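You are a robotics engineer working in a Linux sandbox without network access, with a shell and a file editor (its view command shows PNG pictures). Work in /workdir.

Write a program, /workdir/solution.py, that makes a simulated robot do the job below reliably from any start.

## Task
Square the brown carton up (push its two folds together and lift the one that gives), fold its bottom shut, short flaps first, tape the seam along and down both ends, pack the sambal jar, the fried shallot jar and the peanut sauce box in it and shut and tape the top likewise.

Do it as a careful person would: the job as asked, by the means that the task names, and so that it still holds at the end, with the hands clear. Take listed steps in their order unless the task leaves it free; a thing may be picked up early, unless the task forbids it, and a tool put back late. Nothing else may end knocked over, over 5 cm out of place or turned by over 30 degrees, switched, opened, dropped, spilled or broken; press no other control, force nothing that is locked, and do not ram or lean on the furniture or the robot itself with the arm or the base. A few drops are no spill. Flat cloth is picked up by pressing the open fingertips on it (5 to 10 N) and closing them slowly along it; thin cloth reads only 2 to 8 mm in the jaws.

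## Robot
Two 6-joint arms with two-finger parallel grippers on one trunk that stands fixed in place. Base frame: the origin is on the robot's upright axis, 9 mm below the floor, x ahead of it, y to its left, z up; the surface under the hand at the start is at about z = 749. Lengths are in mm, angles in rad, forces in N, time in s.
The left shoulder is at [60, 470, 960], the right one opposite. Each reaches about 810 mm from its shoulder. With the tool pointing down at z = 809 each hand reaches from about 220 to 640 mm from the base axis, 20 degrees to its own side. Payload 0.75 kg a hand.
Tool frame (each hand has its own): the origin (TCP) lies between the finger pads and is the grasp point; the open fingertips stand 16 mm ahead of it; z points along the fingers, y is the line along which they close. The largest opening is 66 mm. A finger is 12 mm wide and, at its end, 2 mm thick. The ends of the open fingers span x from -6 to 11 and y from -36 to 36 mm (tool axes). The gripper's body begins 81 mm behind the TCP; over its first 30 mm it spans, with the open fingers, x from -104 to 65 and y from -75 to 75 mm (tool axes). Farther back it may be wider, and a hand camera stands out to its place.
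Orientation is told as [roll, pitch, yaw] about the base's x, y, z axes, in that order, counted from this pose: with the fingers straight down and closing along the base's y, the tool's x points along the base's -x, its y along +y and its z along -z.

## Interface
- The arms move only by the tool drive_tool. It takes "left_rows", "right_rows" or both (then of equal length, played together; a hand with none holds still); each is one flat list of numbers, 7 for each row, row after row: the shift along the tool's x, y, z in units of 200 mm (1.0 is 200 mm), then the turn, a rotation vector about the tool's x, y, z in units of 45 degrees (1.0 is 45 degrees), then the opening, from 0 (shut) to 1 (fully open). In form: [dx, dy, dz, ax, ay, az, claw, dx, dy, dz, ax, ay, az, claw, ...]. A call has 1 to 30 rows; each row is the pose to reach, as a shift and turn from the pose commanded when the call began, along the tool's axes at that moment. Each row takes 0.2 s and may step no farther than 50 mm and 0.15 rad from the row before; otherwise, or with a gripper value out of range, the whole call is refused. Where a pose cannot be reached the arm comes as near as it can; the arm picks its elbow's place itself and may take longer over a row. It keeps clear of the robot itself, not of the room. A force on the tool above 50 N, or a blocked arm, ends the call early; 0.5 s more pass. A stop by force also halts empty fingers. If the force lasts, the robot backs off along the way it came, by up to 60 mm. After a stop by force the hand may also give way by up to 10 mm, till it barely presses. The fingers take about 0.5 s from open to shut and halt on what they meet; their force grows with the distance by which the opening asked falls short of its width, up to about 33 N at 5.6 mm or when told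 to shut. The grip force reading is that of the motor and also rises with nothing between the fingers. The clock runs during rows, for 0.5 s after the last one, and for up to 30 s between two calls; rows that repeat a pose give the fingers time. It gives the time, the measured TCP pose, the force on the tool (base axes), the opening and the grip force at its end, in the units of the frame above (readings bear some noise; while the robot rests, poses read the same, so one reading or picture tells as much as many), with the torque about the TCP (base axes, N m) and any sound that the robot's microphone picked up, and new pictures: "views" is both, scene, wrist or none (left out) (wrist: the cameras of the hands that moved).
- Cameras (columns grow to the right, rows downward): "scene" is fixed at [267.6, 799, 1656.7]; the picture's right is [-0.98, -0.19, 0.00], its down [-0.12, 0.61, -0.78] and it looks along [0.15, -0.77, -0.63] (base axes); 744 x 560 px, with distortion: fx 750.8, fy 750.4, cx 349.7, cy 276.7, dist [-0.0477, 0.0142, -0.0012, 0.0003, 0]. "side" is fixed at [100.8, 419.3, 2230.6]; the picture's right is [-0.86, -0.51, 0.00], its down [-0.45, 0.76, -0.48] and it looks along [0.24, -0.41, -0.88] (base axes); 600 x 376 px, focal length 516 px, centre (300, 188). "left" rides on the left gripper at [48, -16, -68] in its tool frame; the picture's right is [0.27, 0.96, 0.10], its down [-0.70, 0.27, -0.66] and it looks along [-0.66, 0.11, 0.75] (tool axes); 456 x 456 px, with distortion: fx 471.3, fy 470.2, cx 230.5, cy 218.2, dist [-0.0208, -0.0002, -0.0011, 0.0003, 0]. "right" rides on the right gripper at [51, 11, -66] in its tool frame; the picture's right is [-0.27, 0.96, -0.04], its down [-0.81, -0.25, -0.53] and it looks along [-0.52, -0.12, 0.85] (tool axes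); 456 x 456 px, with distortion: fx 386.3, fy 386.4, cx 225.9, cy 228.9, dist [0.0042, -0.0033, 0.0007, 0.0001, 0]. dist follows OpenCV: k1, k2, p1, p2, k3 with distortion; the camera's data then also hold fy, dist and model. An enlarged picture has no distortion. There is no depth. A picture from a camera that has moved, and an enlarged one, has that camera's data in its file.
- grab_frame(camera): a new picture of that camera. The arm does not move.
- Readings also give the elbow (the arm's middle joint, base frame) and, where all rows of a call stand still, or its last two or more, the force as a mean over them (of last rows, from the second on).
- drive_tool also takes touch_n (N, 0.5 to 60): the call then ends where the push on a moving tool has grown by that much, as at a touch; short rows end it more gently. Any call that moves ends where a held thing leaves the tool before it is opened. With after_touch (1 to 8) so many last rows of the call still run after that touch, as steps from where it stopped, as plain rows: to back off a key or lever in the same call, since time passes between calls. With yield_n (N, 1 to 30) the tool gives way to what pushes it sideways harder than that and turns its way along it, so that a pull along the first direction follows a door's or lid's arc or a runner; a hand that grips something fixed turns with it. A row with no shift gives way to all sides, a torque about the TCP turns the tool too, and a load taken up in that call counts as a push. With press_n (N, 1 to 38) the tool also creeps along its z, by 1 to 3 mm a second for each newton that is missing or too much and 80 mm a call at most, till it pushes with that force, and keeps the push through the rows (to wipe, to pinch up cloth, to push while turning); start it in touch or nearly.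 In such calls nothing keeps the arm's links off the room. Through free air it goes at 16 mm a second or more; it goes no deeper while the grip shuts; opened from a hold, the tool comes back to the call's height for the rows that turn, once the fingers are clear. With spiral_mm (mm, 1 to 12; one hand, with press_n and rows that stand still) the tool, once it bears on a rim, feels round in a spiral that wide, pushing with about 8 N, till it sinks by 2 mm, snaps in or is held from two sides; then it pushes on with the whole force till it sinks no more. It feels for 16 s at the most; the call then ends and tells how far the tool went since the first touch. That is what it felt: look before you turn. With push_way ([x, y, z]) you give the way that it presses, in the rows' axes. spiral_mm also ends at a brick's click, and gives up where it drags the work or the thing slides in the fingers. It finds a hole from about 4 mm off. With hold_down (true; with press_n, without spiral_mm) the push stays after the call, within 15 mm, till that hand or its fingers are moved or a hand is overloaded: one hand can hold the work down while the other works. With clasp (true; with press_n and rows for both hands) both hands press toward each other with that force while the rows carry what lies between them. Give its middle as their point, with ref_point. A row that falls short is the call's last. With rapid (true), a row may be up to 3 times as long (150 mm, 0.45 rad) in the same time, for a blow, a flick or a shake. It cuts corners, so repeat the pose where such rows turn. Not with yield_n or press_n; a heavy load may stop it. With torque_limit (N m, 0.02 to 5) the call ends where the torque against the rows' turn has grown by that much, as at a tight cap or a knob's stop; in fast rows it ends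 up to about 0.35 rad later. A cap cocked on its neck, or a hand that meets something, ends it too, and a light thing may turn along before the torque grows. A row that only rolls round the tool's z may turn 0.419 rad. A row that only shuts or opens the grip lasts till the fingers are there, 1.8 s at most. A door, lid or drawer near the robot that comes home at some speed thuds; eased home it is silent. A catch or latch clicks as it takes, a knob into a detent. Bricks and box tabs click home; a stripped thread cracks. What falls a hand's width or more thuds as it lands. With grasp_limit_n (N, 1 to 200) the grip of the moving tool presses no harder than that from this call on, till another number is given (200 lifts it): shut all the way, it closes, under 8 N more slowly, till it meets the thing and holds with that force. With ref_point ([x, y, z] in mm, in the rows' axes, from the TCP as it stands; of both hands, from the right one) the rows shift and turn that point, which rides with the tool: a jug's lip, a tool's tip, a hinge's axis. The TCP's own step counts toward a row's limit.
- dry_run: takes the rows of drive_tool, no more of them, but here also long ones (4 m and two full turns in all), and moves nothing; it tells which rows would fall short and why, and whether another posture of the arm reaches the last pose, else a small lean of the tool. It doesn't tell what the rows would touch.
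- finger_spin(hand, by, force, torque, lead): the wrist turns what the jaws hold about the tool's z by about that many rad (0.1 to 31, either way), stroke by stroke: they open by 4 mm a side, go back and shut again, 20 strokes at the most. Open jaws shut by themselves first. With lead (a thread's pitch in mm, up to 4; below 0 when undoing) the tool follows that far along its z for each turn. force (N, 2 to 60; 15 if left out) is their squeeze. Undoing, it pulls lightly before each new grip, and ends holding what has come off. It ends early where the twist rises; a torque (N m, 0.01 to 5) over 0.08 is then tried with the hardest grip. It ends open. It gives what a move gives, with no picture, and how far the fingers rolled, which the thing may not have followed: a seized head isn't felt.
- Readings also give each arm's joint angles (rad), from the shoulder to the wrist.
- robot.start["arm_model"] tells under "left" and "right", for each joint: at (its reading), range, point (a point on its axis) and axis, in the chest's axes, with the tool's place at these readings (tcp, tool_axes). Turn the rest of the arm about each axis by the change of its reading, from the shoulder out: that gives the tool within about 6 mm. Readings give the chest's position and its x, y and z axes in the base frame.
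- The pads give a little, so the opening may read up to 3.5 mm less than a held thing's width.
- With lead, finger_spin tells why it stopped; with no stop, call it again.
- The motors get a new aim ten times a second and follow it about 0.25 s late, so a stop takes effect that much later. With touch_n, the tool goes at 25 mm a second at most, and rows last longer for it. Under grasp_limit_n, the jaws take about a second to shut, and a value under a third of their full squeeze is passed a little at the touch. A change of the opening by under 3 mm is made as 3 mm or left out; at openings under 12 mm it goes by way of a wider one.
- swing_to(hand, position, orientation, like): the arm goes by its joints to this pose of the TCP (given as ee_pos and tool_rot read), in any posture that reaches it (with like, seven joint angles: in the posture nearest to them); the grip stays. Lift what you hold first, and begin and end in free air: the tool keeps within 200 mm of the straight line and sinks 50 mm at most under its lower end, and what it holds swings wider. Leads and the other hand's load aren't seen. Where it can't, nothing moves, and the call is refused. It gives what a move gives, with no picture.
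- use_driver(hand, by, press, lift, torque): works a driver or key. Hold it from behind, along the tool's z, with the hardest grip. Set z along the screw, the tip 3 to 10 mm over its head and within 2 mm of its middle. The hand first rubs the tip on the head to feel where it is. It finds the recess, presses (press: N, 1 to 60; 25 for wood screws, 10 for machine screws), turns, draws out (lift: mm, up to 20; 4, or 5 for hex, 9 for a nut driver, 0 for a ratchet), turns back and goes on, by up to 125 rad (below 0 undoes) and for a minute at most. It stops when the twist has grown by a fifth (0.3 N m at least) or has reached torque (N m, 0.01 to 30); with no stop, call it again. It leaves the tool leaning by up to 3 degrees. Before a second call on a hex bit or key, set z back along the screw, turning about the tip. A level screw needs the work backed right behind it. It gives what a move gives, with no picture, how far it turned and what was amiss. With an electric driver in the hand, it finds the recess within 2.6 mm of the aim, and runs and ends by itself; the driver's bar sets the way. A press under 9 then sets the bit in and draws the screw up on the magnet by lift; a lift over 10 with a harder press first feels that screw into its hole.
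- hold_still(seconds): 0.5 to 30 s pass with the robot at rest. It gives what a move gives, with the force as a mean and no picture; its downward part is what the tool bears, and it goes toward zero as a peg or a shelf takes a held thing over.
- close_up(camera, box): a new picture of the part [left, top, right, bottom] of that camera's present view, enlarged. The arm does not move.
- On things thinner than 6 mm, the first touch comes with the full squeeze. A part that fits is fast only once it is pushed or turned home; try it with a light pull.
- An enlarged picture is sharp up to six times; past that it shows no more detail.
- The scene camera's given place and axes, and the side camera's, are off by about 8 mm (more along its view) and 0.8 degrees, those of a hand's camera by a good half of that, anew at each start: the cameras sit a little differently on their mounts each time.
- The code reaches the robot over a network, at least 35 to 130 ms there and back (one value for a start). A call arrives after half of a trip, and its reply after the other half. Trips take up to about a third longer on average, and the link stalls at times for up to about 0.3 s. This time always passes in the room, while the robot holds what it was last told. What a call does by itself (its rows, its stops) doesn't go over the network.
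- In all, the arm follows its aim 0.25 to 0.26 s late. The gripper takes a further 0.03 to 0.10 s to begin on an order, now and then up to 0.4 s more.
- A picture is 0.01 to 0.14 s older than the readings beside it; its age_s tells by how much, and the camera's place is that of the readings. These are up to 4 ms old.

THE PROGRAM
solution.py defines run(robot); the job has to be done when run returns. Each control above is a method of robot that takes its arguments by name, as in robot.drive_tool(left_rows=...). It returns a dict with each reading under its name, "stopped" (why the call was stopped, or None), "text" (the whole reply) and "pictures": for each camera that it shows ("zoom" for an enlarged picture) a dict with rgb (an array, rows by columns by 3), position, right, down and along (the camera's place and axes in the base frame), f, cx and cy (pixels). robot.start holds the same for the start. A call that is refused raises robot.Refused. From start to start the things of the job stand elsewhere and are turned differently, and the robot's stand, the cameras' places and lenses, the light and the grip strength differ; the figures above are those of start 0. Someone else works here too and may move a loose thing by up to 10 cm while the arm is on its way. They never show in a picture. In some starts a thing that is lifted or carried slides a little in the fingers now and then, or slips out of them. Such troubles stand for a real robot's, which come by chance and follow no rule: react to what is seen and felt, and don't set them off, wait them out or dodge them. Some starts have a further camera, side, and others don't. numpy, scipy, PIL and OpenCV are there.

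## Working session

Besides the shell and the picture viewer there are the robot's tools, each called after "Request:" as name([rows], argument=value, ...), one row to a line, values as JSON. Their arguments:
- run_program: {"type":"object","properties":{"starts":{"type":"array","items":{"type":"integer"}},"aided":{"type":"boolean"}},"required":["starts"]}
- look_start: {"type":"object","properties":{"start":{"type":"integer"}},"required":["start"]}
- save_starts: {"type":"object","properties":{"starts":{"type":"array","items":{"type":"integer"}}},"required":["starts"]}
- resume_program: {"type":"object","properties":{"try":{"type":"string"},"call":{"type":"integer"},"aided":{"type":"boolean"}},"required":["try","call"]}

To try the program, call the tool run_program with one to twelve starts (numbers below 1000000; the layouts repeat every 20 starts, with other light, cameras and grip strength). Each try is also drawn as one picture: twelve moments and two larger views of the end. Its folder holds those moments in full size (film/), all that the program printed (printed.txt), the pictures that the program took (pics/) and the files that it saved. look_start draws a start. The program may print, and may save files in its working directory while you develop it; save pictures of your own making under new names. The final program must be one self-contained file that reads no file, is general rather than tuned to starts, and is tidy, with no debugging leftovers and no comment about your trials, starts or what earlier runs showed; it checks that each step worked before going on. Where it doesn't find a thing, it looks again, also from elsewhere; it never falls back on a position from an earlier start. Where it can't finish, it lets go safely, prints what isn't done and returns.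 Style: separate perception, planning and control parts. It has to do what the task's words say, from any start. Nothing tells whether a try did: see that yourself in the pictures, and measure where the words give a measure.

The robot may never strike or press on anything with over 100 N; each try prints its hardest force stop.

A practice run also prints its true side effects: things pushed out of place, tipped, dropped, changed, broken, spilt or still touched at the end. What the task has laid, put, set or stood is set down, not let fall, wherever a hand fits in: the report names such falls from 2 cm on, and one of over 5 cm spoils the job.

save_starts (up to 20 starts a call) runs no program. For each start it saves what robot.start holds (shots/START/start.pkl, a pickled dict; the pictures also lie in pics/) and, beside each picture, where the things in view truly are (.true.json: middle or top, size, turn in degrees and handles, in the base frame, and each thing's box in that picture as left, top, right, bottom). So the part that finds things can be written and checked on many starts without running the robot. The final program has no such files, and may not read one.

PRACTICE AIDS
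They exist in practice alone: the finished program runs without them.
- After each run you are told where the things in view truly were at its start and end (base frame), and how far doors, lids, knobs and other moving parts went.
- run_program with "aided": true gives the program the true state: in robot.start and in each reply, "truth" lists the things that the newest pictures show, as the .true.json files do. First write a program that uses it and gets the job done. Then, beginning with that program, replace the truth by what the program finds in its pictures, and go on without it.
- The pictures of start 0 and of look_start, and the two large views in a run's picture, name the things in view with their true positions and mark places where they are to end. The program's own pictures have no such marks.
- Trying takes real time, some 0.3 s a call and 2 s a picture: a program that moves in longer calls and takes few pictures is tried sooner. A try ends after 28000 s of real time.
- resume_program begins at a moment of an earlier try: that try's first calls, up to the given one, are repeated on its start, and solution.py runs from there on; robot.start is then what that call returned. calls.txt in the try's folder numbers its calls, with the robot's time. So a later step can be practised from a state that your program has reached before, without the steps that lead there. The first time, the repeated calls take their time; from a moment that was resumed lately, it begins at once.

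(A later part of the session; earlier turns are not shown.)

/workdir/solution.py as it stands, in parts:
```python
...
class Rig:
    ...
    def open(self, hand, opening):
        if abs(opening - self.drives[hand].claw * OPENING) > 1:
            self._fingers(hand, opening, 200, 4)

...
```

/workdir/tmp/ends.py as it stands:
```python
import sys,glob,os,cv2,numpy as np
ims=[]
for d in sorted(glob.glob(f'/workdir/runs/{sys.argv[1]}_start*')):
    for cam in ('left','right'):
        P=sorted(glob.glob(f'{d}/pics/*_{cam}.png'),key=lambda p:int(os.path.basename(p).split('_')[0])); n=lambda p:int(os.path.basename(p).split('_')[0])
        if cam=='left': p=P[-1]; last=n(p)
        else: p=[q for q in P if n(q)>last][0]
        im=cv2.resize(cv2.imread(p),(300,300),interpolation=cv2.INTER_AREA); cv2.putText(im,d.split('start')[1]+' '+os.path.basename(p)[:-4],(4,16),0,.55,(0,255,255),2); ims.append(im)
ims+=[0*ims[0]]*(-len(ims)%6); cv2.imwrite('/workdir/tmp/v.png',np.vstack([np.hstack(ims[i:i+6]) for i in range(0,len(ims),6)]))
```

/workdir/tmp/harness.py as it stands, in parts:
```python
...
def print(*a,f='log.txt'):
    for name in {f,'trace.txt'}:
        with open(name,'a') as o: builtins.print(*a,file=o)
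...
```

```bash
cd /workdir && sed -n '/^def run/,$p' solution.py; grep -n "def " solution.py | tail -50; for s in 132 139; do ls runs/087_start$s/pics | grep png | grep -v zoom | sort -n | tr '\n' ' '; echo; done; head -5 runs/087_start132/calls.txt
```

```text
def run(robot):
    job = Job(robot)
    steps = job.steps()
    try:
        while steps:
            job.achieve(*steps[0])
            del steps[0]
        print("Done: the carton is packed and taped shut.")
    except (Trouble, robot.Refused) as trouble:
        print(f"Giving up, as {trouble}. Not done: {', '.join(name for name, _, _ in steps)}.")
        with contextlib.suppress(Trouble, robot.Refused):
            job.skills.back_off()
            job.stand_clear()
2436:    def back_off(self):
2454:    def pull_box(self):
2469:    def carry(self, plan):
2495:    def set_down(self, hand, poses, good):
2514:    def drag_carton(self, goal):
2531:    def square_carton(self):
2536:        def low(place, height):
2539:        def swung(angle, toward, rise=2.6):
2572:    def clasp_carton(self, goal, rolls, lift, hold, force=8.):
2579:        def part(index):
2582:        def squeeze(pose):
2598:    def shift_carton(self, goal):
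2608:    def fold_flaps(self):
2617:        def straddle(hand, keys):
2620:        def both(keys, inward, down):
2624:        def short(*arc):
2627:        def withdraw(hand):
2632:        def lay_flat(hand, side):
2671:    def open_near_flap(self):
2696:    def straighten_far_flap(self):
2715:    def grip_gun(self, reach, mass):
2730:    def leave_gun(self, pose):
2735:    def slide_gun(self, goal):
2742:    def roll_gun(self):
2757:    def tape_seam(self):
2784:    def run_tape(self):
2793:        def poses(*keys):
2797:        def roller():
2801:        def let_up(key):
2809:        def hop(*keys):
2814:        def lay(first, last, toward, force):
2831:        def start_strip():
2885:    def __init__(self, robot):
2891:    def steps(self):
2908:    def achieve(self, name, done, act):
2923:    def survey(self):
2928:    def set_goods_aside(self, *anyway):
2941:    def bring_nearer(self, name):
2952:    def set_gun_aside(self):
2964:    def bring_carton(self, place, distance=25, degrees=9):
2981:    def square_up(self):
2986:    def turn_bottom_up(self):
2990:    def fold(self):
2999:    def tape(self):
3010:    def turn_upright(self):
3017:    def open_up(self):
3022:    def pack(self):
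3039:    def put_gun_back(self):
3044:    def stand_clear(self):
3048:def run(robot):
000_left.png 000_right.png 000_scene.png 000_side.png 006_scene.png 007_side.png 012_left.png 016_left.png 019_left.png 021_left.png 025_left.png 028_left.png 030_left.png 034_right.png 037_right.png 039_right.png 043_right.png 046_right.png 048_right.png 051_right.png 056_scene.png 057_side.png 061_left.png 065_left.png 067_left.png 069_left.png 073_right.png 075_right.png 078_right.png 083_left.png 101_left.png 120_left.png 135_left.png 138_left.png 142_right.png 151_left.png 154_right.png 163_left.png 164_right.png 193_left.png 195_right.png 204_left.png 205_right.png 218_left.png 221_right.png 231_left.png 232_right.png 245_left.png 248_right.png 255_left.png 256_right.png 302_left.png 305_right.png 318_left.png 319_right.png 334_left.png 337_right.png 342_right.png 351_left.png 358_left.png 417_right.png 422_left.png 424_right.png 434_left.png 435_right.png 448_left.png 452_right.png 462_left.png 463_right.png 482_left.png 484_right.png 493_left.png 512_left.png 516_left.png 518_right.png 529_left.png 534_left.png 536_right.png 540_left.png 543_right.png 552_left.png 569_left.png 573_left.png 575_right.png 586_left.png 602_left.png 606_left.png 608_right.png 614_left.png 615_right.png 663_left.png 666_right.png 680_left.png 681_right.png 695_left.png 698_right.png 704_right.png 711_left.png 720_left.png 776_right.png 781_left.png 783_right.png 
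000_left.png 000_right.png 000_scene.png 000_side.png 006_scene.png 007_side.png 012_left.png 016_left.png 019_left.png 022_left.png 027_left.png 029_left.png 032_left.png 036_right.png 039_right.png 041_right.png 044_right.png 046_right.png 049_right.png 051_right.png 056_scene.png 057_side.png 059_left.png 062_left.png 065_left.png 067_left.png 071_right.png 074_right.png 077_right.png 084_left.png 105_left.png 132_left.png 148_left.png 152_left.png 158_right.png 166_left.png 168_right.png 173_right.png 181_left.png 183_right.png 187_left.png 188_right.png 217_left.png 219_right.png 229_left.png 230_right.png 243_left.png 246_right.png 258_left.png 259_right.png 272_left.png 275_right.png 282_left.png 283_right.png 326_left.png 329_right.png 339_left.png 340_right.png 354_left.png 357_right.png 366_right.png 375_left.png 383_left.png 444_left.png 447_right.png 451_left.png 455_left.png 458_right.png 462_left.png 464_right.png 469_right.png 478_right.png 485_left.png 486_right.png 499_left.png 503_right.png 508_left.png 509_right.png 529_left.png 531_right.png 536_left.png 551_left.png 555_left.png 557_right.png 565_left.png 580_left.png 584_left.png 586_right.png 594_left.png 599_left.png 601_right.png 604_left.png 609_right.png 614_left.png 632_left.png 636_left.png 638_right.png 643_left.png 644_right.png 692_left.png 695_right.png 706_left.png 707_right.png 722_left.png 725_right.png 729_right.png 735_left.png 742_left.png 806_right.png 810_left.png 812_right.png 821_left.png 822_right.png 837_left.png 840_right.png 845_right.png 854_right.png 
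1 0.8 s swing_to
2 1.6 s swing_to
3 6.4 s drive_tool
4 8.8 s drive_tool
5 8.8 s grab_frame
```

View /workdir/runs/087_start135/film.png

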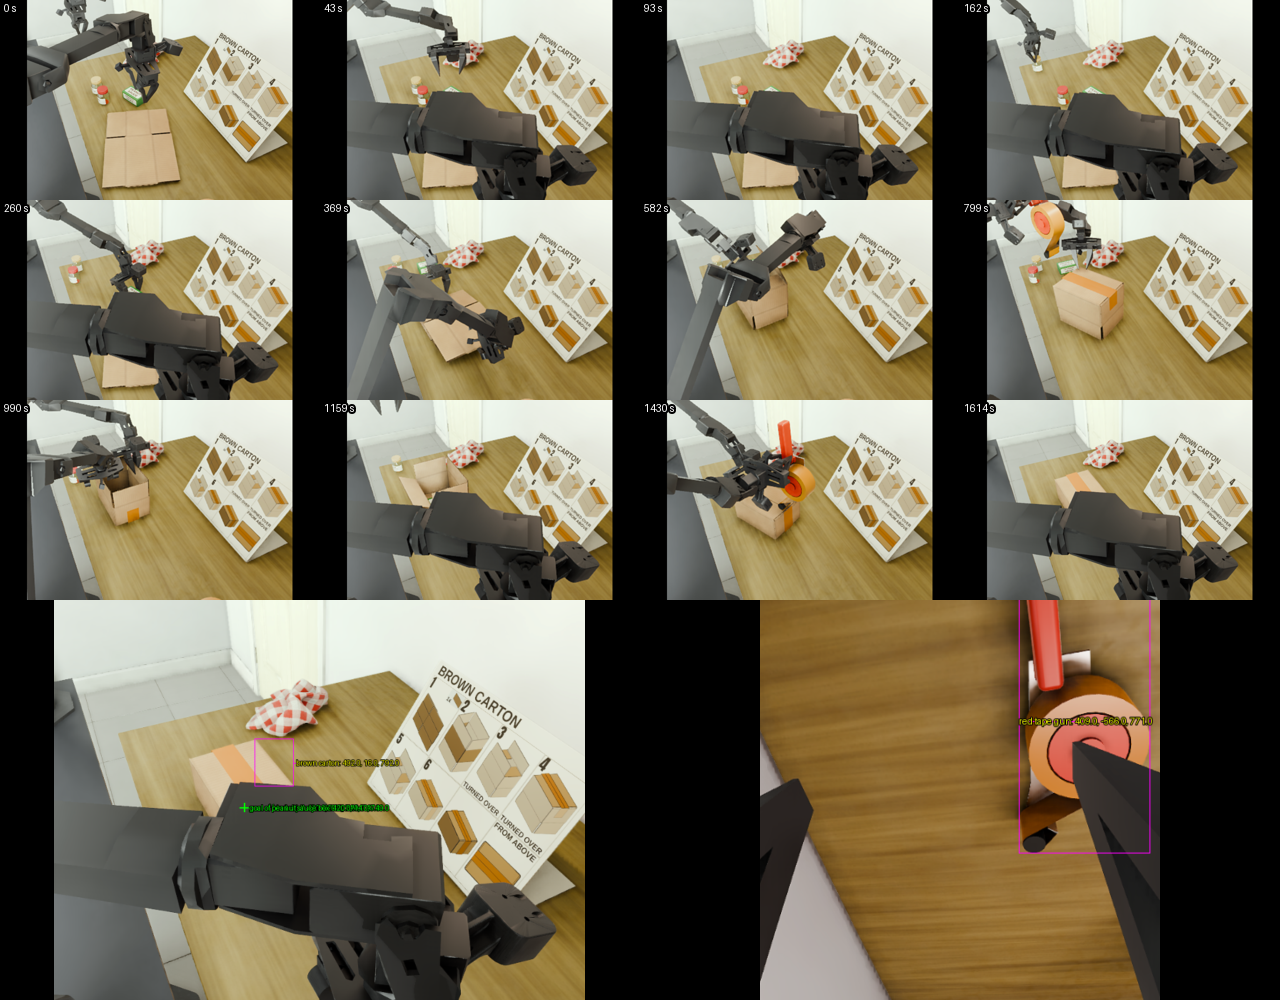

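```bash
cd /workdir && cat > tmp/bottoms.py <<'E'
import sys,glob,os,cv2,numpy as np
ims=[]
n=lambda p:int(os.path.basename(p).split('_')[0])
for d in sorted(glob.glob(f'/workdir/runs/{sys.argv[1]}_start*')):
    P=sorted(glob.glob(f'{d}/pics/*_left.png')+glob.glob(f'{d}/pics/*_right.png'),key=n)
    gaps=[(i+1,n(P[i+1])-n(P[i])) for i in range(len(P)-1) if n(P[i+1])-n(P[i])>=38]
    print(d[-3:],[(n(P[i]),g) for i,g in gaps])
    # the longest stretch without such a gap is turning upright + packing; the gap before it is the bottom taping
    k=max(range(len(gaps)-1),key=lambda k:n(P[gaps[k+1][0]])-n(P[gaps[k][0]]))
    i=gaps[k][0]
    while not ('left' in P[i] and 'right' in P[i+1] and 2<=n(P[i+1])-n(P[i])<=4): i+=1
    for p in P[i:i+2]:
        im=cv2.resize(cv2.imread(p),(300,300),interpolation=cv2.INTER_AREA); cv2.putText(im,d.split('start')[1]+' '+os.path.basename(p)[:-4],(4,16),0,.55,(0,255,255),2); ims.append(im)
ims+=[0*ims[0]]*(-len(ims)%6); cv2.imwrite('/workdir/tmp/v2.png',np.vstack([np.hstack(ims[i:i+6]) for i in range(0,len(ims),6)]))
E
python3 tmp/bottoms.py 087
```

```text
132 [(302, 46), (417, 59), (663, 48), (776, 56)]
133 [(357, 44), (466, 57), (673, 49), (777, 56)]
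134 [(316, 45), (430, 64), (661, 45), (772, 60)]
135 [(342, 44), (459, 68), (709, 44), (822, 62)]
136 [(311, 47), (427, 57), (640, 48), (756, 63)]
137 [(339, 45), (474, 72), (685, 44), (785, 41), (869, 56)]
138 [(296, 45), (411, 63), (618, 44), (707, 39), (781, 42), (872, 57)]
139 [(326, 43), (444, 61), (692, 48), (806, 64)]
140 [(364, 49), (482, 59), (702, 44), (818, 62)]
141 [(300, 48), (408, 47), (514, 69), (720, 47), (824, 45), (926, 72)]
142 [(298, 45), (414, 61), (623, 45), (743, 63)]
143 [(343, 46), (459, 56), (677, 45), (791, 60)]
```

View /workdir/tmp/v2.png

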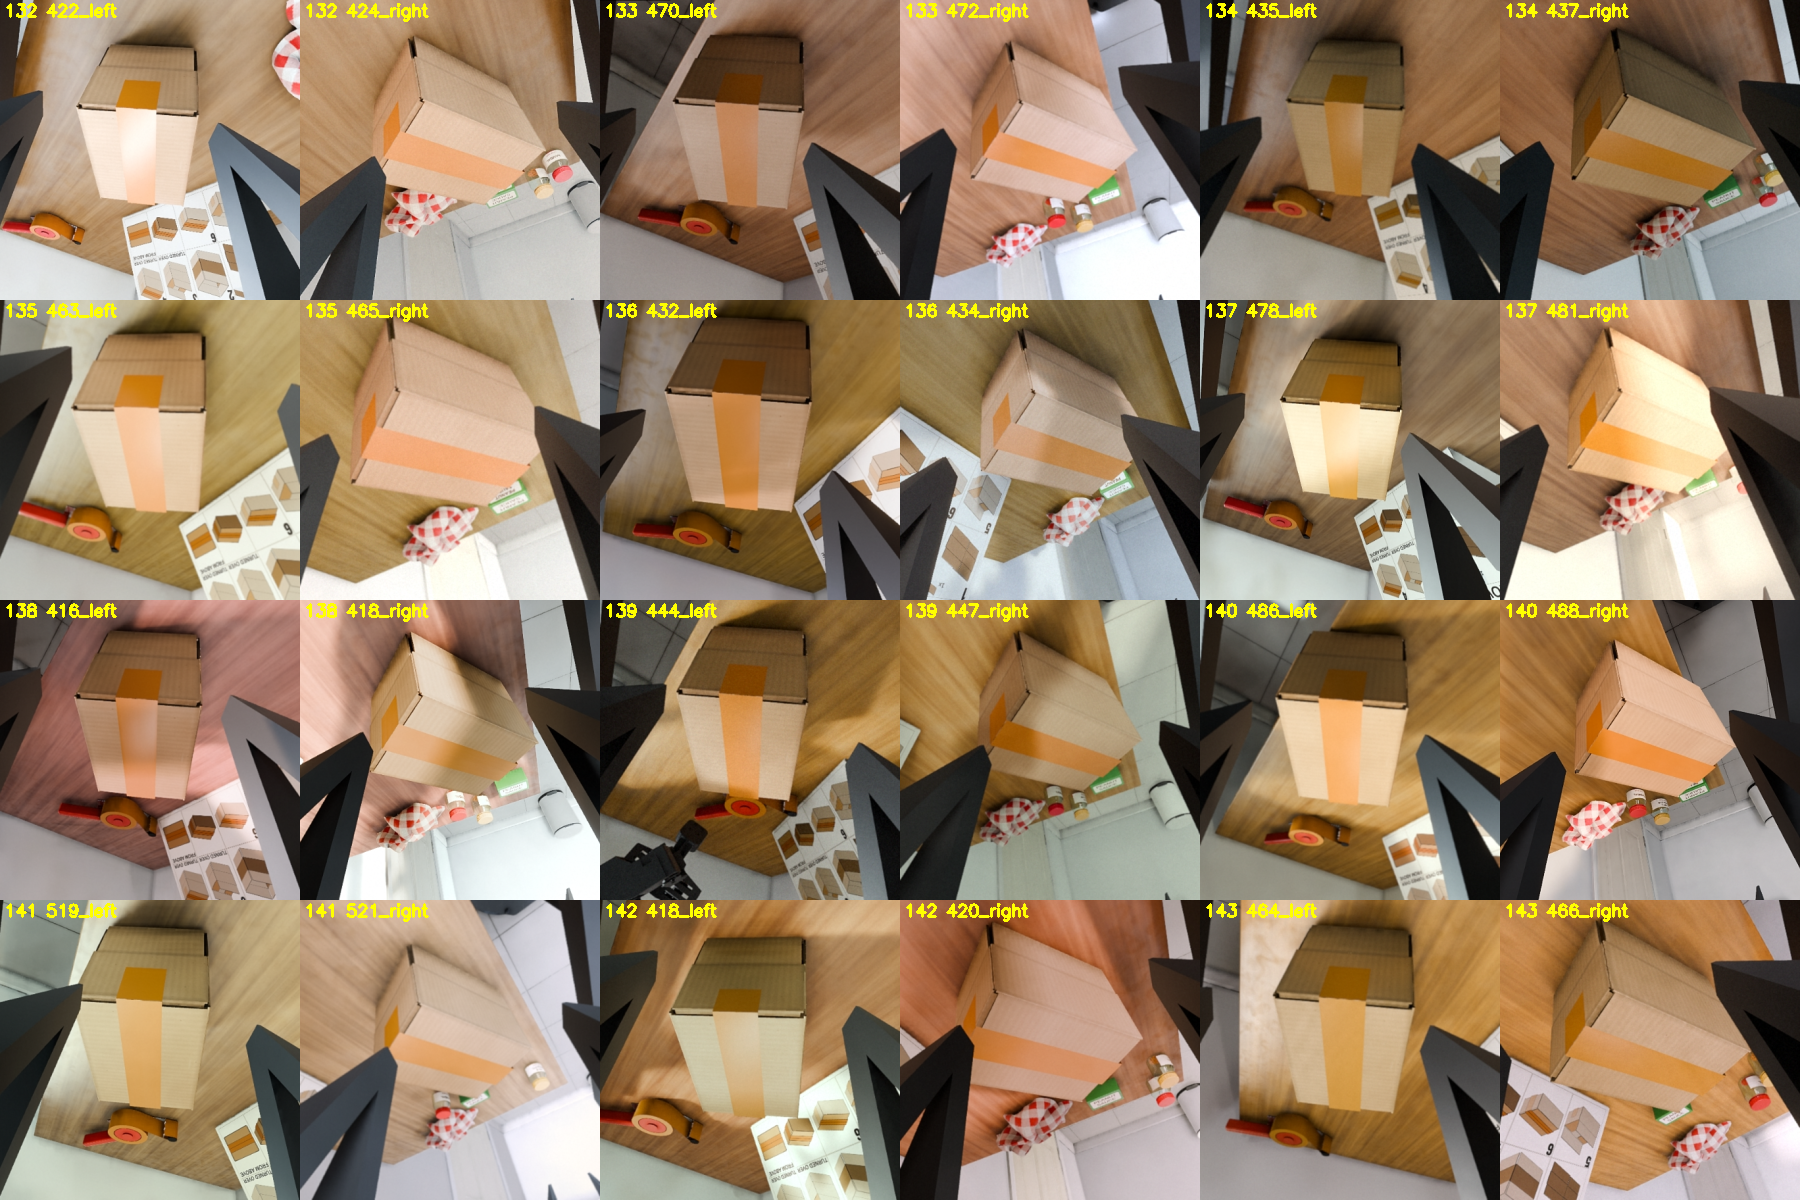

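```bash
cd /workdir && grep -n "^import\|^from" solution.py; echo ---; grep -n "print(" solution.py; echo ---; grep -niE "trial|debug|todo|start [0-9]|earlier run|imwrite|np\.save|np\.load|\.load\(|environ|sleep" solution.py; echo ---; awk '{ if (length($0)>132) print FILENAME":"NR": "length($0) }' solution.py; echo ---; grep -n "^# \|^class " solution.py | head -60; echo ---; python3 - <<'E'
import ast,re,collections
s=open('solution.py').read(); t=ast.parse(s)
words=collections.Counter(re.findall(r'[A-Za-z_]\w*',s))
print('defined but unused:',[n.name for n in ast.walk(t) if isinstance(n,(ast.FunctionDef,ast.ClassDef)) and words[n.name]<2 and not n.name.startswith('__')])
print('unused constants:',[x.id for n in t.body if isinstance(n,ast.Assign) for g in n.targets for x in ast.walk(g) if isinstance(x,ast.Name) and words[x.id]<2])
E
sed -n 1,30p solution.py
```

```text
7:import collections
8:import contextlib
9:import copy
10:import functools
11:import itertools
12:from dataclasses import dataclass, field, replace
14:import cv2
15:import numpy as np
16:from scipy.spatial.transform import Rotation
---
2916:                print(f"Trying to {name}: {trouble}")
3055:        print("Done: the carton is packed and taped shut.")
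3057:        print(f"Giving up, as {trouble}. Not done: {', '.join(name for name, _, _ in steps)}.")
---
---
solution.py:1298: 138
solution.py:1303: 134
solution.py:1305: 139
solution.py:1576: 137
solution.py:2083: 135
solution.py:2113: 133
solution.py:2271: 134
solution.py:2701: 138
---
18:# ======================================================================================
19:# Geometry. Lengths are in mm, angles in rad, poses are 4 x 4 matrices in the base frame.
20:# ======================================================================================
28:class Trouble(Exception):
32:class OutOfReach(Trouble):
152:class Box:
178:class Drum(Box):
190:# ======================================================================================
191:# Kinematics
192:# ======================================================================================
204:class Arm:
373:# ======================================================================================
374:# Control
375:# ======================================================================================
377:class Stopped(Trouble):
382:class Drive:
397:class Rig:
616:# ======================================================================================
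617:# Models of the things
618:# ======================================================================================
628:class Carton:
703:class Good:
729:class Gun:
772:class Scene:
795:# ======================================================================================
796:# Perception: pictures, edges and model fitting
797:# ======================================================================================
824:class View:
889:class Cameras:
971:class Edges:
1005:class Plan:
1054:# ======================================================================================
1055:# Perception: the flat carton, and calibration of arms and cameras on it
1056:# ======================================================================================
1058:class Blank:
1171:# ======================================================================================
1172:# Perception: finding things by their edges
1173:# ======================================================================================
1209:class Wire:
1260:class Sight:
1521:# ======================================================================================
1522:# Perception: the table and what else is on it
1523:# ======================================================================================
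1617:# ======================================================================================
1618:# Planning: clearance and routes through free air
1619:# ======================================================================================
1629:# Until the table is surveyed, the arms keep high over it, and higher still over its back.
1632:# The parts of the table (middle, half widths) in which things are looked for.
1634:# Places (x, y) at which the hands look in the survey, and the headings of their looks in degrees.
1639:class Space:
1806:# ======================================================================================
1807:# Planning: where things go
1808:# ======================================================================================
1810:# Places (x, y, heading) for the carton at which both arms reach all that a step needs.
1922:# ======================================================================================
1923:# Planning: how the hands take hold and move
1924:# ======================================================================================
1927:class Reach:
1964:class Carry:
2207:# ======================================================================================
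---
defined but unused: ['run']
unused constants: []
"""Erects a flat carton, tapes its bottom, packs two jars and a box in it, and shuts and tapes its top.

The parts, in order: geometry, kinematics, control, models of the things, perception, planning,
skills and the job, which checks each step and tries it again where it did not work.
"""

import collections
import contextlib
import copy
import functools
import itertools
from dataclasses import dataclass, field, replace

import cv2
import numpy as np
from scipy.spatial.transform import Rotation

# ======================================================================================
# Geometry. Lengths are in mm, angles in rad, poses are 4 x 4 matrices in the base frame.
# ======================================================================================

X, Y, UP = np.eye(3)
HANDS = ("left", "right")
OTHER = {"left": "right", "right": "left"}
rad = np.radians


class Trouble(Exception):
    """A step cannot be planned or did not work."""
```

Request:
run_program(starts=[144,145,146,147,148,149,150,151])

```text
start 144: the program ran to its end; ended at 1528 s after 777 calls; force stops 0; side effects: none; picture: runs/088_start144/film.png
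truly, at the start (base frame, mm): brown carton middle [438.0, -217.0, 751.0], turned -86.0 degrees; sambal jar middle [454.0, 25.0, 786.0], turned -90.0 degrees; brown carton inside top [396.0, -219.0, 823.0], turned -86.0 degrees; fried shallot jar middle [457.0, 158.0, 786.0], turned -119.0 degrees; peanut sauce box middle [579.0, 29.0, 769.0], turned 149.0 degrees; brown carton back wall middle [447.0, -356.0, 760.0], turned to 178.0 degrees (shut 90.0, open 0.0); brown carton back bottom flap middle [363.0, -361.0, 760.0], turned to 0.0 degrees (shut 90.0, open 0.0); brown carton back top flap middle [531.0, -351.0, 760.0], turned to 0.0 degrees (shut 90.0, open 0.0); brown carton front bottom flap middle [355.0, -222.0, 751.0], turned to 0.0 degrees (shut 90.0, open 0.0); brown carton left wall middle [437.0, -187.0, 757.0], turned to 2.0 degrees (shut 90.0, open 0.0); brown carton left bottom flap middle [357.0, -191.0, 757.0], turned to 0.0 degrees (shut 90.0, open 0.0); brown carton front top flap middle [522.0, -211.0, 751.0], turned to 0.0 degrees (shut 90.0, open 0.0); brown carton left top flap middle [516.0, -182.0, 757.0], turned to 0.0 degrees (shut 90.0, open 0.0); red tape gun middle [456.0, -635.0, 778.0], turned -25.0 degrees; carton leaflet middle [786.0, -236.0, 882.0], turned -117.0 degrees
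truly, at the end (base frame, mm): brown carton middle [490.0, 18.0, 799.0], turned -87.0 degrees; sambal jar middle [407.0, -59.0, 793.0], turned -129.0 degrees; brown carton inside top [419.0, 15.0, 757.0], turned -87.0 degrees; fried shallot jar middle [400.0, 78.0, 793.0], turned 12.0 degrees; peanut sauce box middle [410.0, 13.0, 772.0], turned 3.0 degrees; red tape gun middle [456.0, -633.0, 778.0], turned -25.0 degrees
truly, parts that move: brown carton back wall turns from 90 (shut) to 0 (open) degrees: 178 at the start, 45 to 178 on the way, 90.2 at the end; brown carton back bottom flap turns from 90 (shut) to 0 (open) degrees: 0 at the start, 0 to 90.3 on the way, 90 at the end; brown carton back top flap turns from 90 (shut) to 0 (open) degrees: 0 at the start, -103 to 90.3 on the way, 90.2 at the end; brown carton front bottom flap turns from 90 (shut) to 0 (open) degrees: 0 at the start, 0 to 90.3 on the way, 90 at the end; brown carton left wall turns from 90 (shut) to 0 (open) degrees: 2 at the start, 2 to 135 on the way, 89.8 at the end; brown carton left bottom flap turns from 90 (shut) to 0 (open) degrees: 0 at the start, 0 to 99.4 on the way, 89.7 at the end; brown carton front top flap turns from 90 (shut) to 0 (open) degrees: 0 at the start, -1.3 to 90.3 on the way, 90.2 at the end; brown carton left top flap turns from 90 (shut) to 0 (open) degrees: 0 at the start, 0 to 99.4 on the way, 89.9 at the end
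Done: the carton is packed and taped shut.

start 145: the program ran to its end; ended at 1870 s after 961 calls; force stops 0; side effects: none; picture: runs/088_start145/film.png
truly, at the start (base frame, mm): brown carton middle [361.0, -191.0, 734.0], turned -95.0 degrees; sambal jar middle [304.0, 53.0, 767.0], turned -99.0 degrees; brown carton inside top [319.0, -188.0, 806.0], turned -95.0 degrees; fried shallot jar middle [327.0, 185.0, 767.0], turned -88.0 degrees; peanut sauce box middle [487.0, 69.0, 753.0], turned 48.0 degrees; brown carton back top flap middle [433.0, -338.0, 743.0], turned to 0.0 degrees (shut 90.0, open 0.0); brown carton back wall middle [349.0, -331.0, 743.0], turned to 178.0 degrees (shut 90.0, open 0.0); brown carton front top flap middle [445.0, -198.0, 734.0], turned to 0.0 degrees (shut 90.0, open 0.0); brown carton left top flap middle [443.0, -168.0, 740.0], turned to 0.0 degrees (shut 90.0, open 0.0); brown carton left wall middle [364.0, -161.0, 740.0], turned to 2.0 degrees (shut 90.0, open 0.0); brown carton back bottom flap middle [266.0, -324.0, 743.0], turned to 0.0 degrees (shut 90.0, open 0.0); carton leaflet middle [686.0, -357.0, 865.0], turned -112.0 degrees; brown carton left bottom flap middle [284.0, -155.0, 740.0], turned to 0.0 degrees (shut 90.0, open 0.0); brown carton front bottom flap middle [278.0, -184.0, 734.0], turned to 0.0 degrees (shut 90.0, open 0.0); red tape gun middle [316.0, -561.0, 761.0], turned 31.0 degrees
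truly, at the end (base frame, mm): brown carton middle [479.0, -29.0, 782.0], turned -65.0 degrees; sambal jar middle [431.0, -131.0, 774.0], turned -172.0 degrees; brown carton inside top [414.0, -60.0, 740.0], turned -65.0 degrees; fried shallot jar middle [371.0, -8.0, 774.0], turned 76.0 degrees; peanut sauce box middle [405.0, -65.0, 757.0], turned 26.0 degrees; red tape gun middle [325.0, -560.0, 761.0], turned 28.0 degrees
truly, parts that move: brown carton back top flap turns from 90 (shut) to 0 (open) degrees: 0 at the start, -103.1 to 90.4 on the way, 90.2 at the end; brown carton back wall turns from 90 (shut) to 0 (open) degrees: 178 at the start, 45 to 178 on the way, 90.4 at the end; brown carton front top flap turns from 90 (shut) to 0 (open) degrees: 0 at the start, -1.3 to 90.3 on the way, 90.3 at the end; brown carton left top flap turns from 90 (shut) to 0 (open) degrees: 0 at the start, -0.5 to 99.5 on the way, 89.9 at the end; brown carton left wall turns from 90 (shut) to 0 (open) degrees: 2 at the start, 2 to 135 on the way, 89.6 at the end; brown carton back bottom flap turns from 90 (shut) to 0 (open) degrees: 0 at the start, 0 to 90.3 on the way, 90 at the end; brown carton left bottom flap turns from 90 (shut) to 0 (open) degrees: 0 at the start, 0 to 99.3 on the way, 89.7 at the end; brown carton front bottom flap turns from 90 (shut) to 0 (open) degrees: 0 at the start, 0 to 90.3 on the way, 90 at the end
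Trying to set the goods aside: the sambal jar is not where it was
Trying to tape its bottom: the tape does not take
Trying to stand it upright: the right hand cannot reach its work
Done: the carton is packed and taped shut.

start 146: the program ran to its end; ended at 1373 s after 715 calls; force stops 0; side effects: none; picture: runs/088_start146/film.png
truly, at the start (base frame, mm): brown carton middle [421.0, -303.0, 733.0], turned -120.0 degrees; sambal jar middle [389.0, 61.0, 768.0], turned -95.0 degrees; brown carton inside top [384.0, -282.0, 805.0], turned -120.0 degrees; fried shallot jar middle [373.0, -49.0, 768.0], turned -75.0 degrees; peanut sauce box middle [512.0, -50.0, 751.0], turned 99.0 degrees; brown carton left bottom flap middle [366.0, -237.0, 739.0], turned to 0.0 degrees (shut 90.0, open 0.0); brown carton back bottom flap middle [278.0, -382.0, 742.0], turned to 0.0 degrees (shut 90.0, open 0.0); brown carton back wall middle [350.0, -424.0, 742.0], turned to 178.0 degrees (shut 90.0, open 0.0); brown carton front bottom flap middle [348.0, -261.0, 733.0], turned to 0.0 degrees (shut 90.0, open 0.0); brown carton back top flap middle [423.0, -466.0, 742.0], turned to 0.0 degrees (shut 90.0, open 0.0); brown carton left wall middle [436.0, -277.0, 739.0], turned to 2.0 degrees (shut 90.0, open 0.0); brown carton front top flap middle [493.0, -345.0, 733.0], turned to 0.0 degrees (shut 90.0, open 0.0); brown carton left top flap middle [505.0, -317.0, 739.0], turned to 0.0 degrees (shut 90.0, open 0.0)
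truly, at the end (base frame, mm): brown carton middle [475.0, -29.0, 781.0], turned -65.0 degrees; sambal jar middle [427.0, -134.0, 775.0], turned -138.0 degrees; brown carton inside top [411.0, -59.0, 739.0], turned -65.0 degrees; fried shallot jar middle [373.0, -11.0, 775.0], turned 99.0 degrees; peanut sauce box middle [405.0, -68.0, 756.0], turned 26.0 degrees; red tape gun middle [355.0, -719.0, 760.0], turned -46.0 degrees
truly, parts that move: brown carton left bottom flap turns from 90 (shut) to 0 (open) degrees: 0 at the start, 0 to 98.9 on the way, 89.7 at the end; brown carton back bottom flap turns from 90 (shut) to 0 (open) degrees: 0 at the start, 0 to 90.3 on the way, 90 at the end; brown carton back wall turns from 90 (shut) to 0 (open) degrees: 178 at the start, 45 to 178 on the way, 90.3 at the end; brown carton front bottom flap turns from 90 (shut) to 0 (open) degrees: 0 at the start, 0 to 90.4 on the way, 90 at the end; brown carton back top flap turns from 90 (shut) to 0 (open) degrees: 0 at the start, -105 to 90.4 on the way, 90.2 at the end; brown carton left wall turns from 90 (shut) to 0 (open) degrees: 2 at the start, 2 to 135 on the way, 89.7 at the end; brown carton front top flap turns from 90 (shut) to 0 (open) degrees: 0 at the start, -2.3 to 90.4 on the way, 90.3 at the end; brown carton left top flap turns from 90 (shut) to 0 (open) degrees: 0 at the start, -1.3 to 98.4 on the way, 89.9 at the end
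Trying to pack the jars and the box: the peanut sauce box is not where it was
Done: the carton is packed and taped shut.

start 147: the program ran to its end; ended at 1300 s after 670 calls; force stops 0; side effects: none; picture: runs/088_start147/film.png
truly, at the start (base frame, mm): brown carton middle [512.0, -233.0, 744.0], turned -97.0 degrees; sambal jar middle [480.0, 160.0, 777.0], turned -151.0 degrees; brown carton inside top [470.0, -228.0, 816.0], turned -97.0 degrees; fried shallot jar middle [423.0, 6.0, 777.0], turned -118.0 degrees; peanut sauce box middle [560.0, 37.0, 762.0], turned 111.0 degrees; brown carton back bottom flap middle [411.0, -361.0, 753.0], turned to 0.0 degrees (shut 90.0, open 0.0); brown carton front bottom flap middle [429.0, -222.0, 744.0], turned to 0.0 degrees (shut 90.0, open 0.0); brown carton left bottom flap middle [437.0, -193.0, 751.0], turned to 0.0 degrees (shut 90.0, open 0.0); brown carton back wall middle [495.0, -372.0, 753.0], turned to 178.0 degrees (shut 90.0, open 0.0); brown carton left wall middle [516.0, -203.0, 751.0], turned to 2.0 degrees (shut 90.0, open 0.0); brown carton back top flap middle [578.0, -382.0, 753.0], turned to 0.0 degrees (shut 90.0, open 0.0); brown carton left top flap middle [595.0, -213.0, 751.0], turned to 0.0 degrees (shut 90.0, open 0.0); brown carton front top flap middle [595.0, -244.0, 744.0], turned to 0.0 degrees (shut 90.0, open 0.0); red tape gun middle [500.0, -546.0, 771.0], turned -10.0 degrees
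truly, at the end (base frame, mm): brown carton middle [471.0, -30.0, 792.0], turned -64.0 degrees; sambal jar middle [423.0, -132.0, 785.0], turned -179.0 degrees; brown carton inside top [406.0, -61.0, 750.0], turned -64.0 degrees; fried shallot jar middle [365.0, -12.0, 785.0], turned 49.0 degrees; peanut sauce box middle [396.0, -68.0, 765.0], turned 26.0 degrees; red tape gun middle [502.0, -548.0, 771.0], turned -10.0 degrees
truly, parts that move: brown carton back bottom flap turns from 90 (shut) to 0 (open) degrees: 0 at the start, 0 to 90.3 on the way, 90 at the end; brown carton front bottom flap turns from 90 (shut) to 0 (open) degrees: 0 at the start, 0 to 90.3 on the way, 90 at the end; brown carton left bottom flap turns from 90 (shut) to 0 (open) degrees: 0 at the start, 0 to 98.9 on the way, 89.7 at the end; brown carton back wall turns from 90 (shut) to 0 (open) degrees: 178 at the start, 45 to 178 on the way, 90.1 at the end; brown carton left wall turns from 90 (shut) to 0 (open) degrees: 2 at the start, 2 to 135 on the way, 89.9 at the end; brown carton back top flap turns from 90 (shut) to 0 (open) degrees: 0 at the start, -104.3 to 90.4 on the way, 90.2 at the end; brown carton left top flap turns from 90 (shut) to 0 (open) degrees: 0 at the start, 0 to 98.7 on the way, 89.9 at the end; brown carton front top flap turns from 90 (shut) to 0 (open) degrees: 0 at the start, -2.3 to 90.3 on the way, 90.3 at the end
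Done: the carton is packed and taped shut.

start 148: the program ran to its end; ended at 1644 s after 782 calls; force stops 1, the hardest at 50 N; side effects: none; picture: runs/088_start148/film.png
truly, at the start (base frame, mm): sambal jar middle [392.0, -70.0, 784.0], turned -83.0 degrees; brown carton inside top [351.0, -312.0, 821.0], turned -87.0 degrees; fried shallot jar middle [473.0, 34.0, 784.0], turned -104.0 degrees; peanut sauce box middle [548.0, -51.0, 768.0], turned -120.0 degrees; brown carton back bottom flap middle [316.0, -454.0, 759.0], turned to 0.0 degrees (shut 90.0, open 0.0); brown carton back wall middle [400.0, -450.0, 759.0], turned to 178.0 degrees (shut 90.0, open 0.0); brown carton front bottom flap middle [309.0, -314.0, 750.0], turned to 0.0 degrees (shut 90.0, open 0.0); brown carton left bottom flap middle [312.0, -284.0, 756.0], turned to 0.0 degrees (shut 90.0, open 0.0); brown carton left wall middle [391.0, -280.0, 756.0], turned to 2.0 degrees (shut 90.0, open 0.0); brown carton back top flap middle [483.0, -446.0, 759.0], turned to 0.0 degrees (shut 90.0, open 0.0); brown carton front top flap middle [477.0, -306.0, 750.0], turned to 0.0 degrees (shut 90.0, open 0.0); brown carton left top flap middle [471.0, -276.0, 756.0], turned to 0.0 degrees (shut 90.0, open 0.0); red tape gun middle [438.0, -643.0, 777.0], turned 12.0 degrees
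truly, at the end (base frame, mm): brown carton middle [473.0, -24.0, 798.0], turned -64.0 degrees; sambal jar middle [423.0, -126.0, 792.0], turned -89.0 degrees; fried shallot jar middle [363.0, -2.0, 792.0], turned 56.0 degrees; peanut sauce box middle [396.0, -61.0, 771.0], turned 26.0 degrees; red tape gun middle [331.0, -489.0, 775.0], turned 19.0 degrees
truly, parts that move: brown carton back bottom flap turns from 90 (shut) to 0 (open) degrees: 0 at the start, 0 to 90.3 on the way, 90 at the end; brown carton back wall turns from 90 (shut) to 0 (open) degrees: 178 at the start, 45 to 178 on the way, 90.2 at the end; brown carton front bottom flap turns from 90 (shut) to 0 (open) degrees: 0 at the start, 0 to 90.4 on the way, 90 at the end; brown carton left bottom flap turns from 90 (shut) to 0 (open) degrees: 0 at the start, 0 to 99 on the way, 89.7 at the end; brown carton left wall turns from 90 (shut) to 0 (open) degrees: 2 at the start, 2 to 135 on the way, 89.8 at the end; brown carton back top flap turns from 90 (shut) to 0 (open) degrees: 0 at the start, -105.6 to 90.4 on the way, 90.3 at the end; brown carton front top flap turns from 90 (shut) to 0 (open) degrees: 0 at the start, -2.6 to 90.3 on the way, 90.3 at the end; brown carton left top flap turns from 90 (shut) to 0 (open) degrees: 0 at the start, -0.3 to 98.9 on the way, 89.9 at the end
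Trying to tape its bottom: stopped in row 16 (right hand): the force on the tool passed its limit at 50 N (the readings are from after the stop); the commanded pose is now the measured one
Trying to tape its top: stopped in row 14 (right hand): the held thing left the tool; the commanded pose is now the measured one
Giving up, as the tape gun is not to be seen. Not done: tape its top, put the tape gun back, take the hands clear.

start 149: the program ran to its end; ended at 1418 s after 711 calls; force stops 0; side effects: none; picture: runs/088_start149/film.png
truly, at the start (base frame, mm): brown carton middle [458.0, -267.0, 742.0], turned -107.0 degrees; sambal jar middle [460.0, -77.0, 779.0], turned -101.0 degrees; brown carton inside top [418.0, -255.0, 814.0], turned -107.0 degrees; fried shallot jar middle [497.0, 16.0, 779.0], turned -116.0 degrees; peanut sauce box middle [620.0, -63.0, 759.0], turned -11.0 degrees; brown carton back bottom flap middle [337.0, -377.0, 751.0], turned to 0.0 degrees (shut 90.0, open 0.0); brown carton back wall middle [417.0, -401.0, 751.0], turned to 178.0 degrees (shut 90.0, open 0.0); brown carton front bottom flap middle [378.0, -243.0, 742.0], turned to 0.0 degrees (shut 90.0, open 0.0); brown carton back top flap middle [498.0, -426.0, 751.0], turned to 0.0 degrees (shut 90.0, open 0.0); brown carton left bottom flap middle [391.0, -215.0, 748.0], turned to 0.0 degrees (shut 90.0, open 0.0); brown carton left wall middle [467.0, -238.0, 748.0], turned to 2.0 degrees (shut 90.0, open 0.0); brown carton front top flap middle [538.0, -292.0, 742.0], turned to 0.0 degrees (shut 90.0, open 0.0); brown carton left top flap middle [543.0, -262.0, 748.0], turned to 0.0 degrees (shut 90.0, open 0.0)
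truly, at the end (base frame, mm): brown carton middle [472.0, -28.0, 790.0], turned -64.0 degrees; sambal jar middle [423.0, -127.0, 786.0], turned -109.0 degrees; brown carton inside top [407.0, -59.0, 748.0], turned -64.0 degrees; fried shallot jar middle [366.0, -9.0, 786.0], turned 51.0 degrees; peanut sauce box middle [401.0, -64.0, 762.0], turned 26.0 degrees; red tape gun middle [456.0, -693.0, 769.0], turned 54.0 degrees
truly, parts that move: brown carton back bottom flap turns from 90 (shut) to 0 (open) degrees: 0 at the start, 0 to 90.3 on the way, 90 at the end; brown carton back wall turns from 90 (shut) to 0 (open) degrees: 178 at the start, 45.3 to 178 on the way, 90.3 at the end; brown carton front bottom flap turns from 90 (shut) to 0 (open) degrees: 0 at the start, 0 to 90.3 on the way, 90 at the end; brown carton back top flap turns from 90 (shut) to 0 (open) degrees: 0 at the start, -104.8 to 90.4 on the way, 90.1 at the end; brown carton left bottom flap turns from 90 (shut) to 0 (open) degrees: 0 at the start, 0 to 99.2 on the way, 89.7 at the end; brown carton left wall turns from 90 (shut) to 0 (open) degrees: 2 at the start, 2 to 134.7 on the way, 89.7 at the end; brown carton front top flap turns from 90 (shut) to 0 (open) degrees: 0 at the start, -0.9 to 90.3 on the way, 90.3 at the end; brown carton left top flap turns from 90 (shut) to 0 (open) degrees: 0 at the start, 0 to 98.2 on the way, 89.9 at the end
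Trying to pack the jars and the box: stopped in row 6 (left hand): the held thing left the tool; the commanded pose is now the measured one
Done: the carton is packed and taped shut.

start 150: the program ran to its end; ended at 1422 s after 713 calls; force stops 0; side effects: none; picture: runs/088_start150/film.png
truly, at the start (base frame, mm): brown carton middle [448.0, -195.0, 740.0], turned -82.0 degrees; sambal jar middle [406.0, -7.0, 775.0], turned -87.0 degrees; brown carton inside top [407.0, -200.0, 812.0], turned -82.0 degrees; fried shallot jar middle [386.0, 179.0, 775.0], turned -113.0 degrees; peanut sauce box middle [515.0, 17.0, 757.0], turned 171.0 degrees; brown carton back bottom flap middle [384.0, -345.0, 749.0], turned to 0.0 degrees (shut 90.0, open 0.0); brown carton front bottom flap middle [365.0, -206.0, 740.0], turned to 0.0 degrees (shut 90.0, open 0.0); brown carton left bottom flap middle [365.0, -176.0, 746.0], turned to 0.0 degrees (shut 90.0, open 0.0); brown carton right bottom flap middle [392.0, -374.0, 742.0], turned to -0.0 degrees (shut 90.0, open 0.0); brown carton back wall middle [467.0, -333.0, 749.0], turned to 178.0 degrees (shut 90.0, open 0.0); brown carton left wall middle [444.0, -165.0, 746.0], turned to 2.0 degrees (shut 90.0, open 0.0); brown carton right wall middle [471.0, -363.0, 742.0], turned to 2.0 degrees (shut 90.0, open 0.0); brown carton back top flap middle [550.0, -322.0, 749.0], turned to 0.0 degrees (shut 90.0, open 0.0); brown carton front top flap middle [531.0, -183.0, 740.0], turned to 0.0 degrees (shut 90.0, open 0.0); brown carton left top flap middle [524.0, -154.0, 746.0], turned to 0.0 degrees (shut 90.0, open 0.0); brown carton right top flap middle [550.0, -352.0, 742.0], turned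 to -0.0 degrees (shut 90.0, open 0.0)
truly, at the end (base frame, mm): brown carton middle [477.0, -28.0, 788.0], turned -64.0 degrees; sambal jar middle [428.0, -131.0, 783.0], turned -126.0 degrees; brown carton inside top [413.0, -59.0, 746.0], turned -64.0 degrees; fried shallot jar middle [368.0, -6.0, 783.0], turned 45.0 degrees; peanut sauce box middle [399.0, -66.0, 760.0], turned -154.0 degrees; red tape gun middle [471.0, -597.0, 767.0], turned 7.0 degrees
truly, parts that move: brown carton back bottom flap turns from 90 (shut) to 0 (open) degrees: 0 at the start, 0 to 90.3 on the way, 90 at the end; brown carton front bottom flap turns from 90 (shut) to 0 (open) degrees: 0 at the start, 0 to 90.3 on the way, 90 at the end; brown carton left bottom flap turns from 90 (shut) to 0 (open) degrees: 0 at the start, 0 to 99.3 on the way, 89.7 at the end; brown carton right bottom flap turns from 90 (shut) to 0 (open) degrees: -0 at the start, -0 to 98.9 on the way, 89.7 at the end; brown carton back wall turns from 90 (shut) to 0 (open) degrees: 178 at the start, 45 to 178 on the way, 90.2 at the end; brown carton left wall turns from 90 (shut) to 0 (open) degrees: 2 at the start, 2 to 135 on the way, 89.8 at the end; brown carton right wall turns from 90 (shut) to 0 (open) degrees: 2 at the start, 2 to 135 on the way, 89.8 at the end; brown carton back top flap turns from 90 (shut) to 0 (open) degrees: 0 at the start, -103.8 to 90.4 on the way, 90.2 at the end
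Done: the carton is packed and taped shut.

start 151: the program ran to its end; ended at 1428 s after 731 calls; force stops 0; side effects: none; picture: runs/088_start151/film.png
truly, at the start (base frame, mm): brown carton middle [401.0, -71.0, 749.0], turned -68.0 degrees; sambal jar middle [391.0, 219.0, 785.0], turned -80.0 degrees; brown carton inside top [362.0, -87.0, 821.0], turned -68.0 degrees; fried shallot jar middle [372.0, 146.0, 785.0], turned -81.0 degrees; peanut sauce box middle [507.0, 186.0, 768.0], turned 49.0 degrees; brown carton left bottom flap middle [316.0, -73.0, 756.0], turned to 0.0 degrees (shut 90.0, open 0.0); brown carton front bottom flap middle [324.0, -102.0, 749.0], turned to 0.0 degrees (shut 90.0, open 0.0); brown carton back bottom flap middle [376.0, -232.0, 758.0], turned to 0.0 degrees (shut 90.0, open 0.0); brown carton left wall middle [390.0, -43.0, 756.0], turned to 2.0 degrees (shut 90.0, open 0.0); brown carton back wall middle [453.0, -201.0, 758.0], turned to 178.0 degrees (shut 90.0, open 0.0); brown carton left top flap middle [464.0, -13.0, 756.0], turned to 0.0 degrees (shut 90.0, open 0.0); brown carton front top flap middle [479.0, -40.0, 749.0], turned to 0.0 degrees (shut 90.0, open 0.0); brown carton back top flap middle [531.0, -170.0, 758.0], turned to 0.0 degrees (shut 90.0, open 0.0)
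truly, at the end (base frame, mm): brown carton middle [475.0, -28.0, 797.0], turned -64.0 degrees; sambal jar middle [428.0, -133.0, 792.0], turned -109.0 degrees; brown carton inside top [411.0, -59.0, 755.0], turned -64.0 degrees; fried shallot jar middle [366.0, -6.0, 792.0], turned 86.0 degrees; peanut sauce box middle [398.0, -69.0, 772.0], turned -154.0 degrees; red tape gun middle [528.0, -511.0, 777.0], turned -3.0 degrees
truly, parts that move: brown carton left bottom flap turns from 90 (shut) to 0 (open) degrees: 0 at the start, 0 to 99.1 on the way, 89.7 at the end; brown carton front bottom flap turns from 90 (shut) to 0 (open) degrees: 0 at the start, 0 to 90.4 on the way, 90 at the end; brown carton back bottom flap turns from 90 (shut) to 0 (open) degrees: 0 at the start, 0 to 90.3 on the way, 90 at the end; brown carton left wall turns from 90 (shut) to 0 (open) degrees: 2 at the start, 2 to 135 on the way, 89.9 at the end; brown carton back wall turns from 90 (shut) to 0 (open) degrees: 178 at the start, 45 to 178 on the way, 90.1 at the end; brown carton left top flap turns from 90 (shut) to 0 (open) degrees: 0 at the start, 0 to 98.9 on the way, 89.9 at the end; brown carton front top flap turns from 90 (shut) to 0 (open) degrees: 0 at the start, -2.4 to 90.3 on the way, 90.2 at the end; brown carton back top flap turns from 90 (shut) to 0 (open) degrees: 0 at the start, -102.7 to 90.4 on the way, 89.8 at the end
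Done: the carton is packed and taped shut.
```

```bash
cd /workdir && sed -i 's/else: p=\[q for q in P if n(q)>last\]\[0\]/else: p=([q for q in P if n(q)>last]+P[-1:])[0]/' tmp/ends.py && python3 tmp/ends.py 088 && python3 tmp/bottoms.py 088; ls runs/088_start148/pics | grep png | sort -n | tail -50 | tr '\n' ' '
```

```text
144 [(327, 50), (452, 65), (660, 46), (776, 62)]
145 [(352, 45), (474, 66), (636, 66), (897, 46), (1012, 59)]
146 [(286, 45), (410, 64), (649, 50), (762, 57)]
147 [(278, 45), (396, 57), (602, 47), (715, 60)]
148 [(317, 45), (441, 64), (693, 45), (817, 61)]
149 [(309, 49), (418, 58), (646, 44), (757, 56)]
150 [(315, 48), (431, 62), (641, 45), (759, 59)]
151 [(325, 47), (441, 61), (659, 45), (776, 61)]
578_zoom.png 579_zoom.png 587_left.png 603_left.png 604_zoom.png 605_zoom.png 607_left.png 609_right.png 610_zoom.png 611_zoom.png 619_left.png 635_left.png 636_zoom.png 637_zoom.png 639_left.png 641_right.png 642_zoom.png 643_zoom.png 647_left.png 648_right.png 649_zoom.png 650_zoom.png 693_left.png 696_right.png 697_zoom.png 698_zoom.png 709_left.png 710_right.png 711_zoom.png 712_zoom.png 724_left.png 727_right.png 728_zoom.png 729_zoom.png 737_right.png 746_left.png 747_zoom.png 748_zoom.png 756_left.png 817_left.png 820_right.png 821_zoom.png 822_zoom.png 825_right.png 826_zoom.png 827_zoom.png 829_right.png 830_zoom.png 832_right.png 835_right.png 
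```

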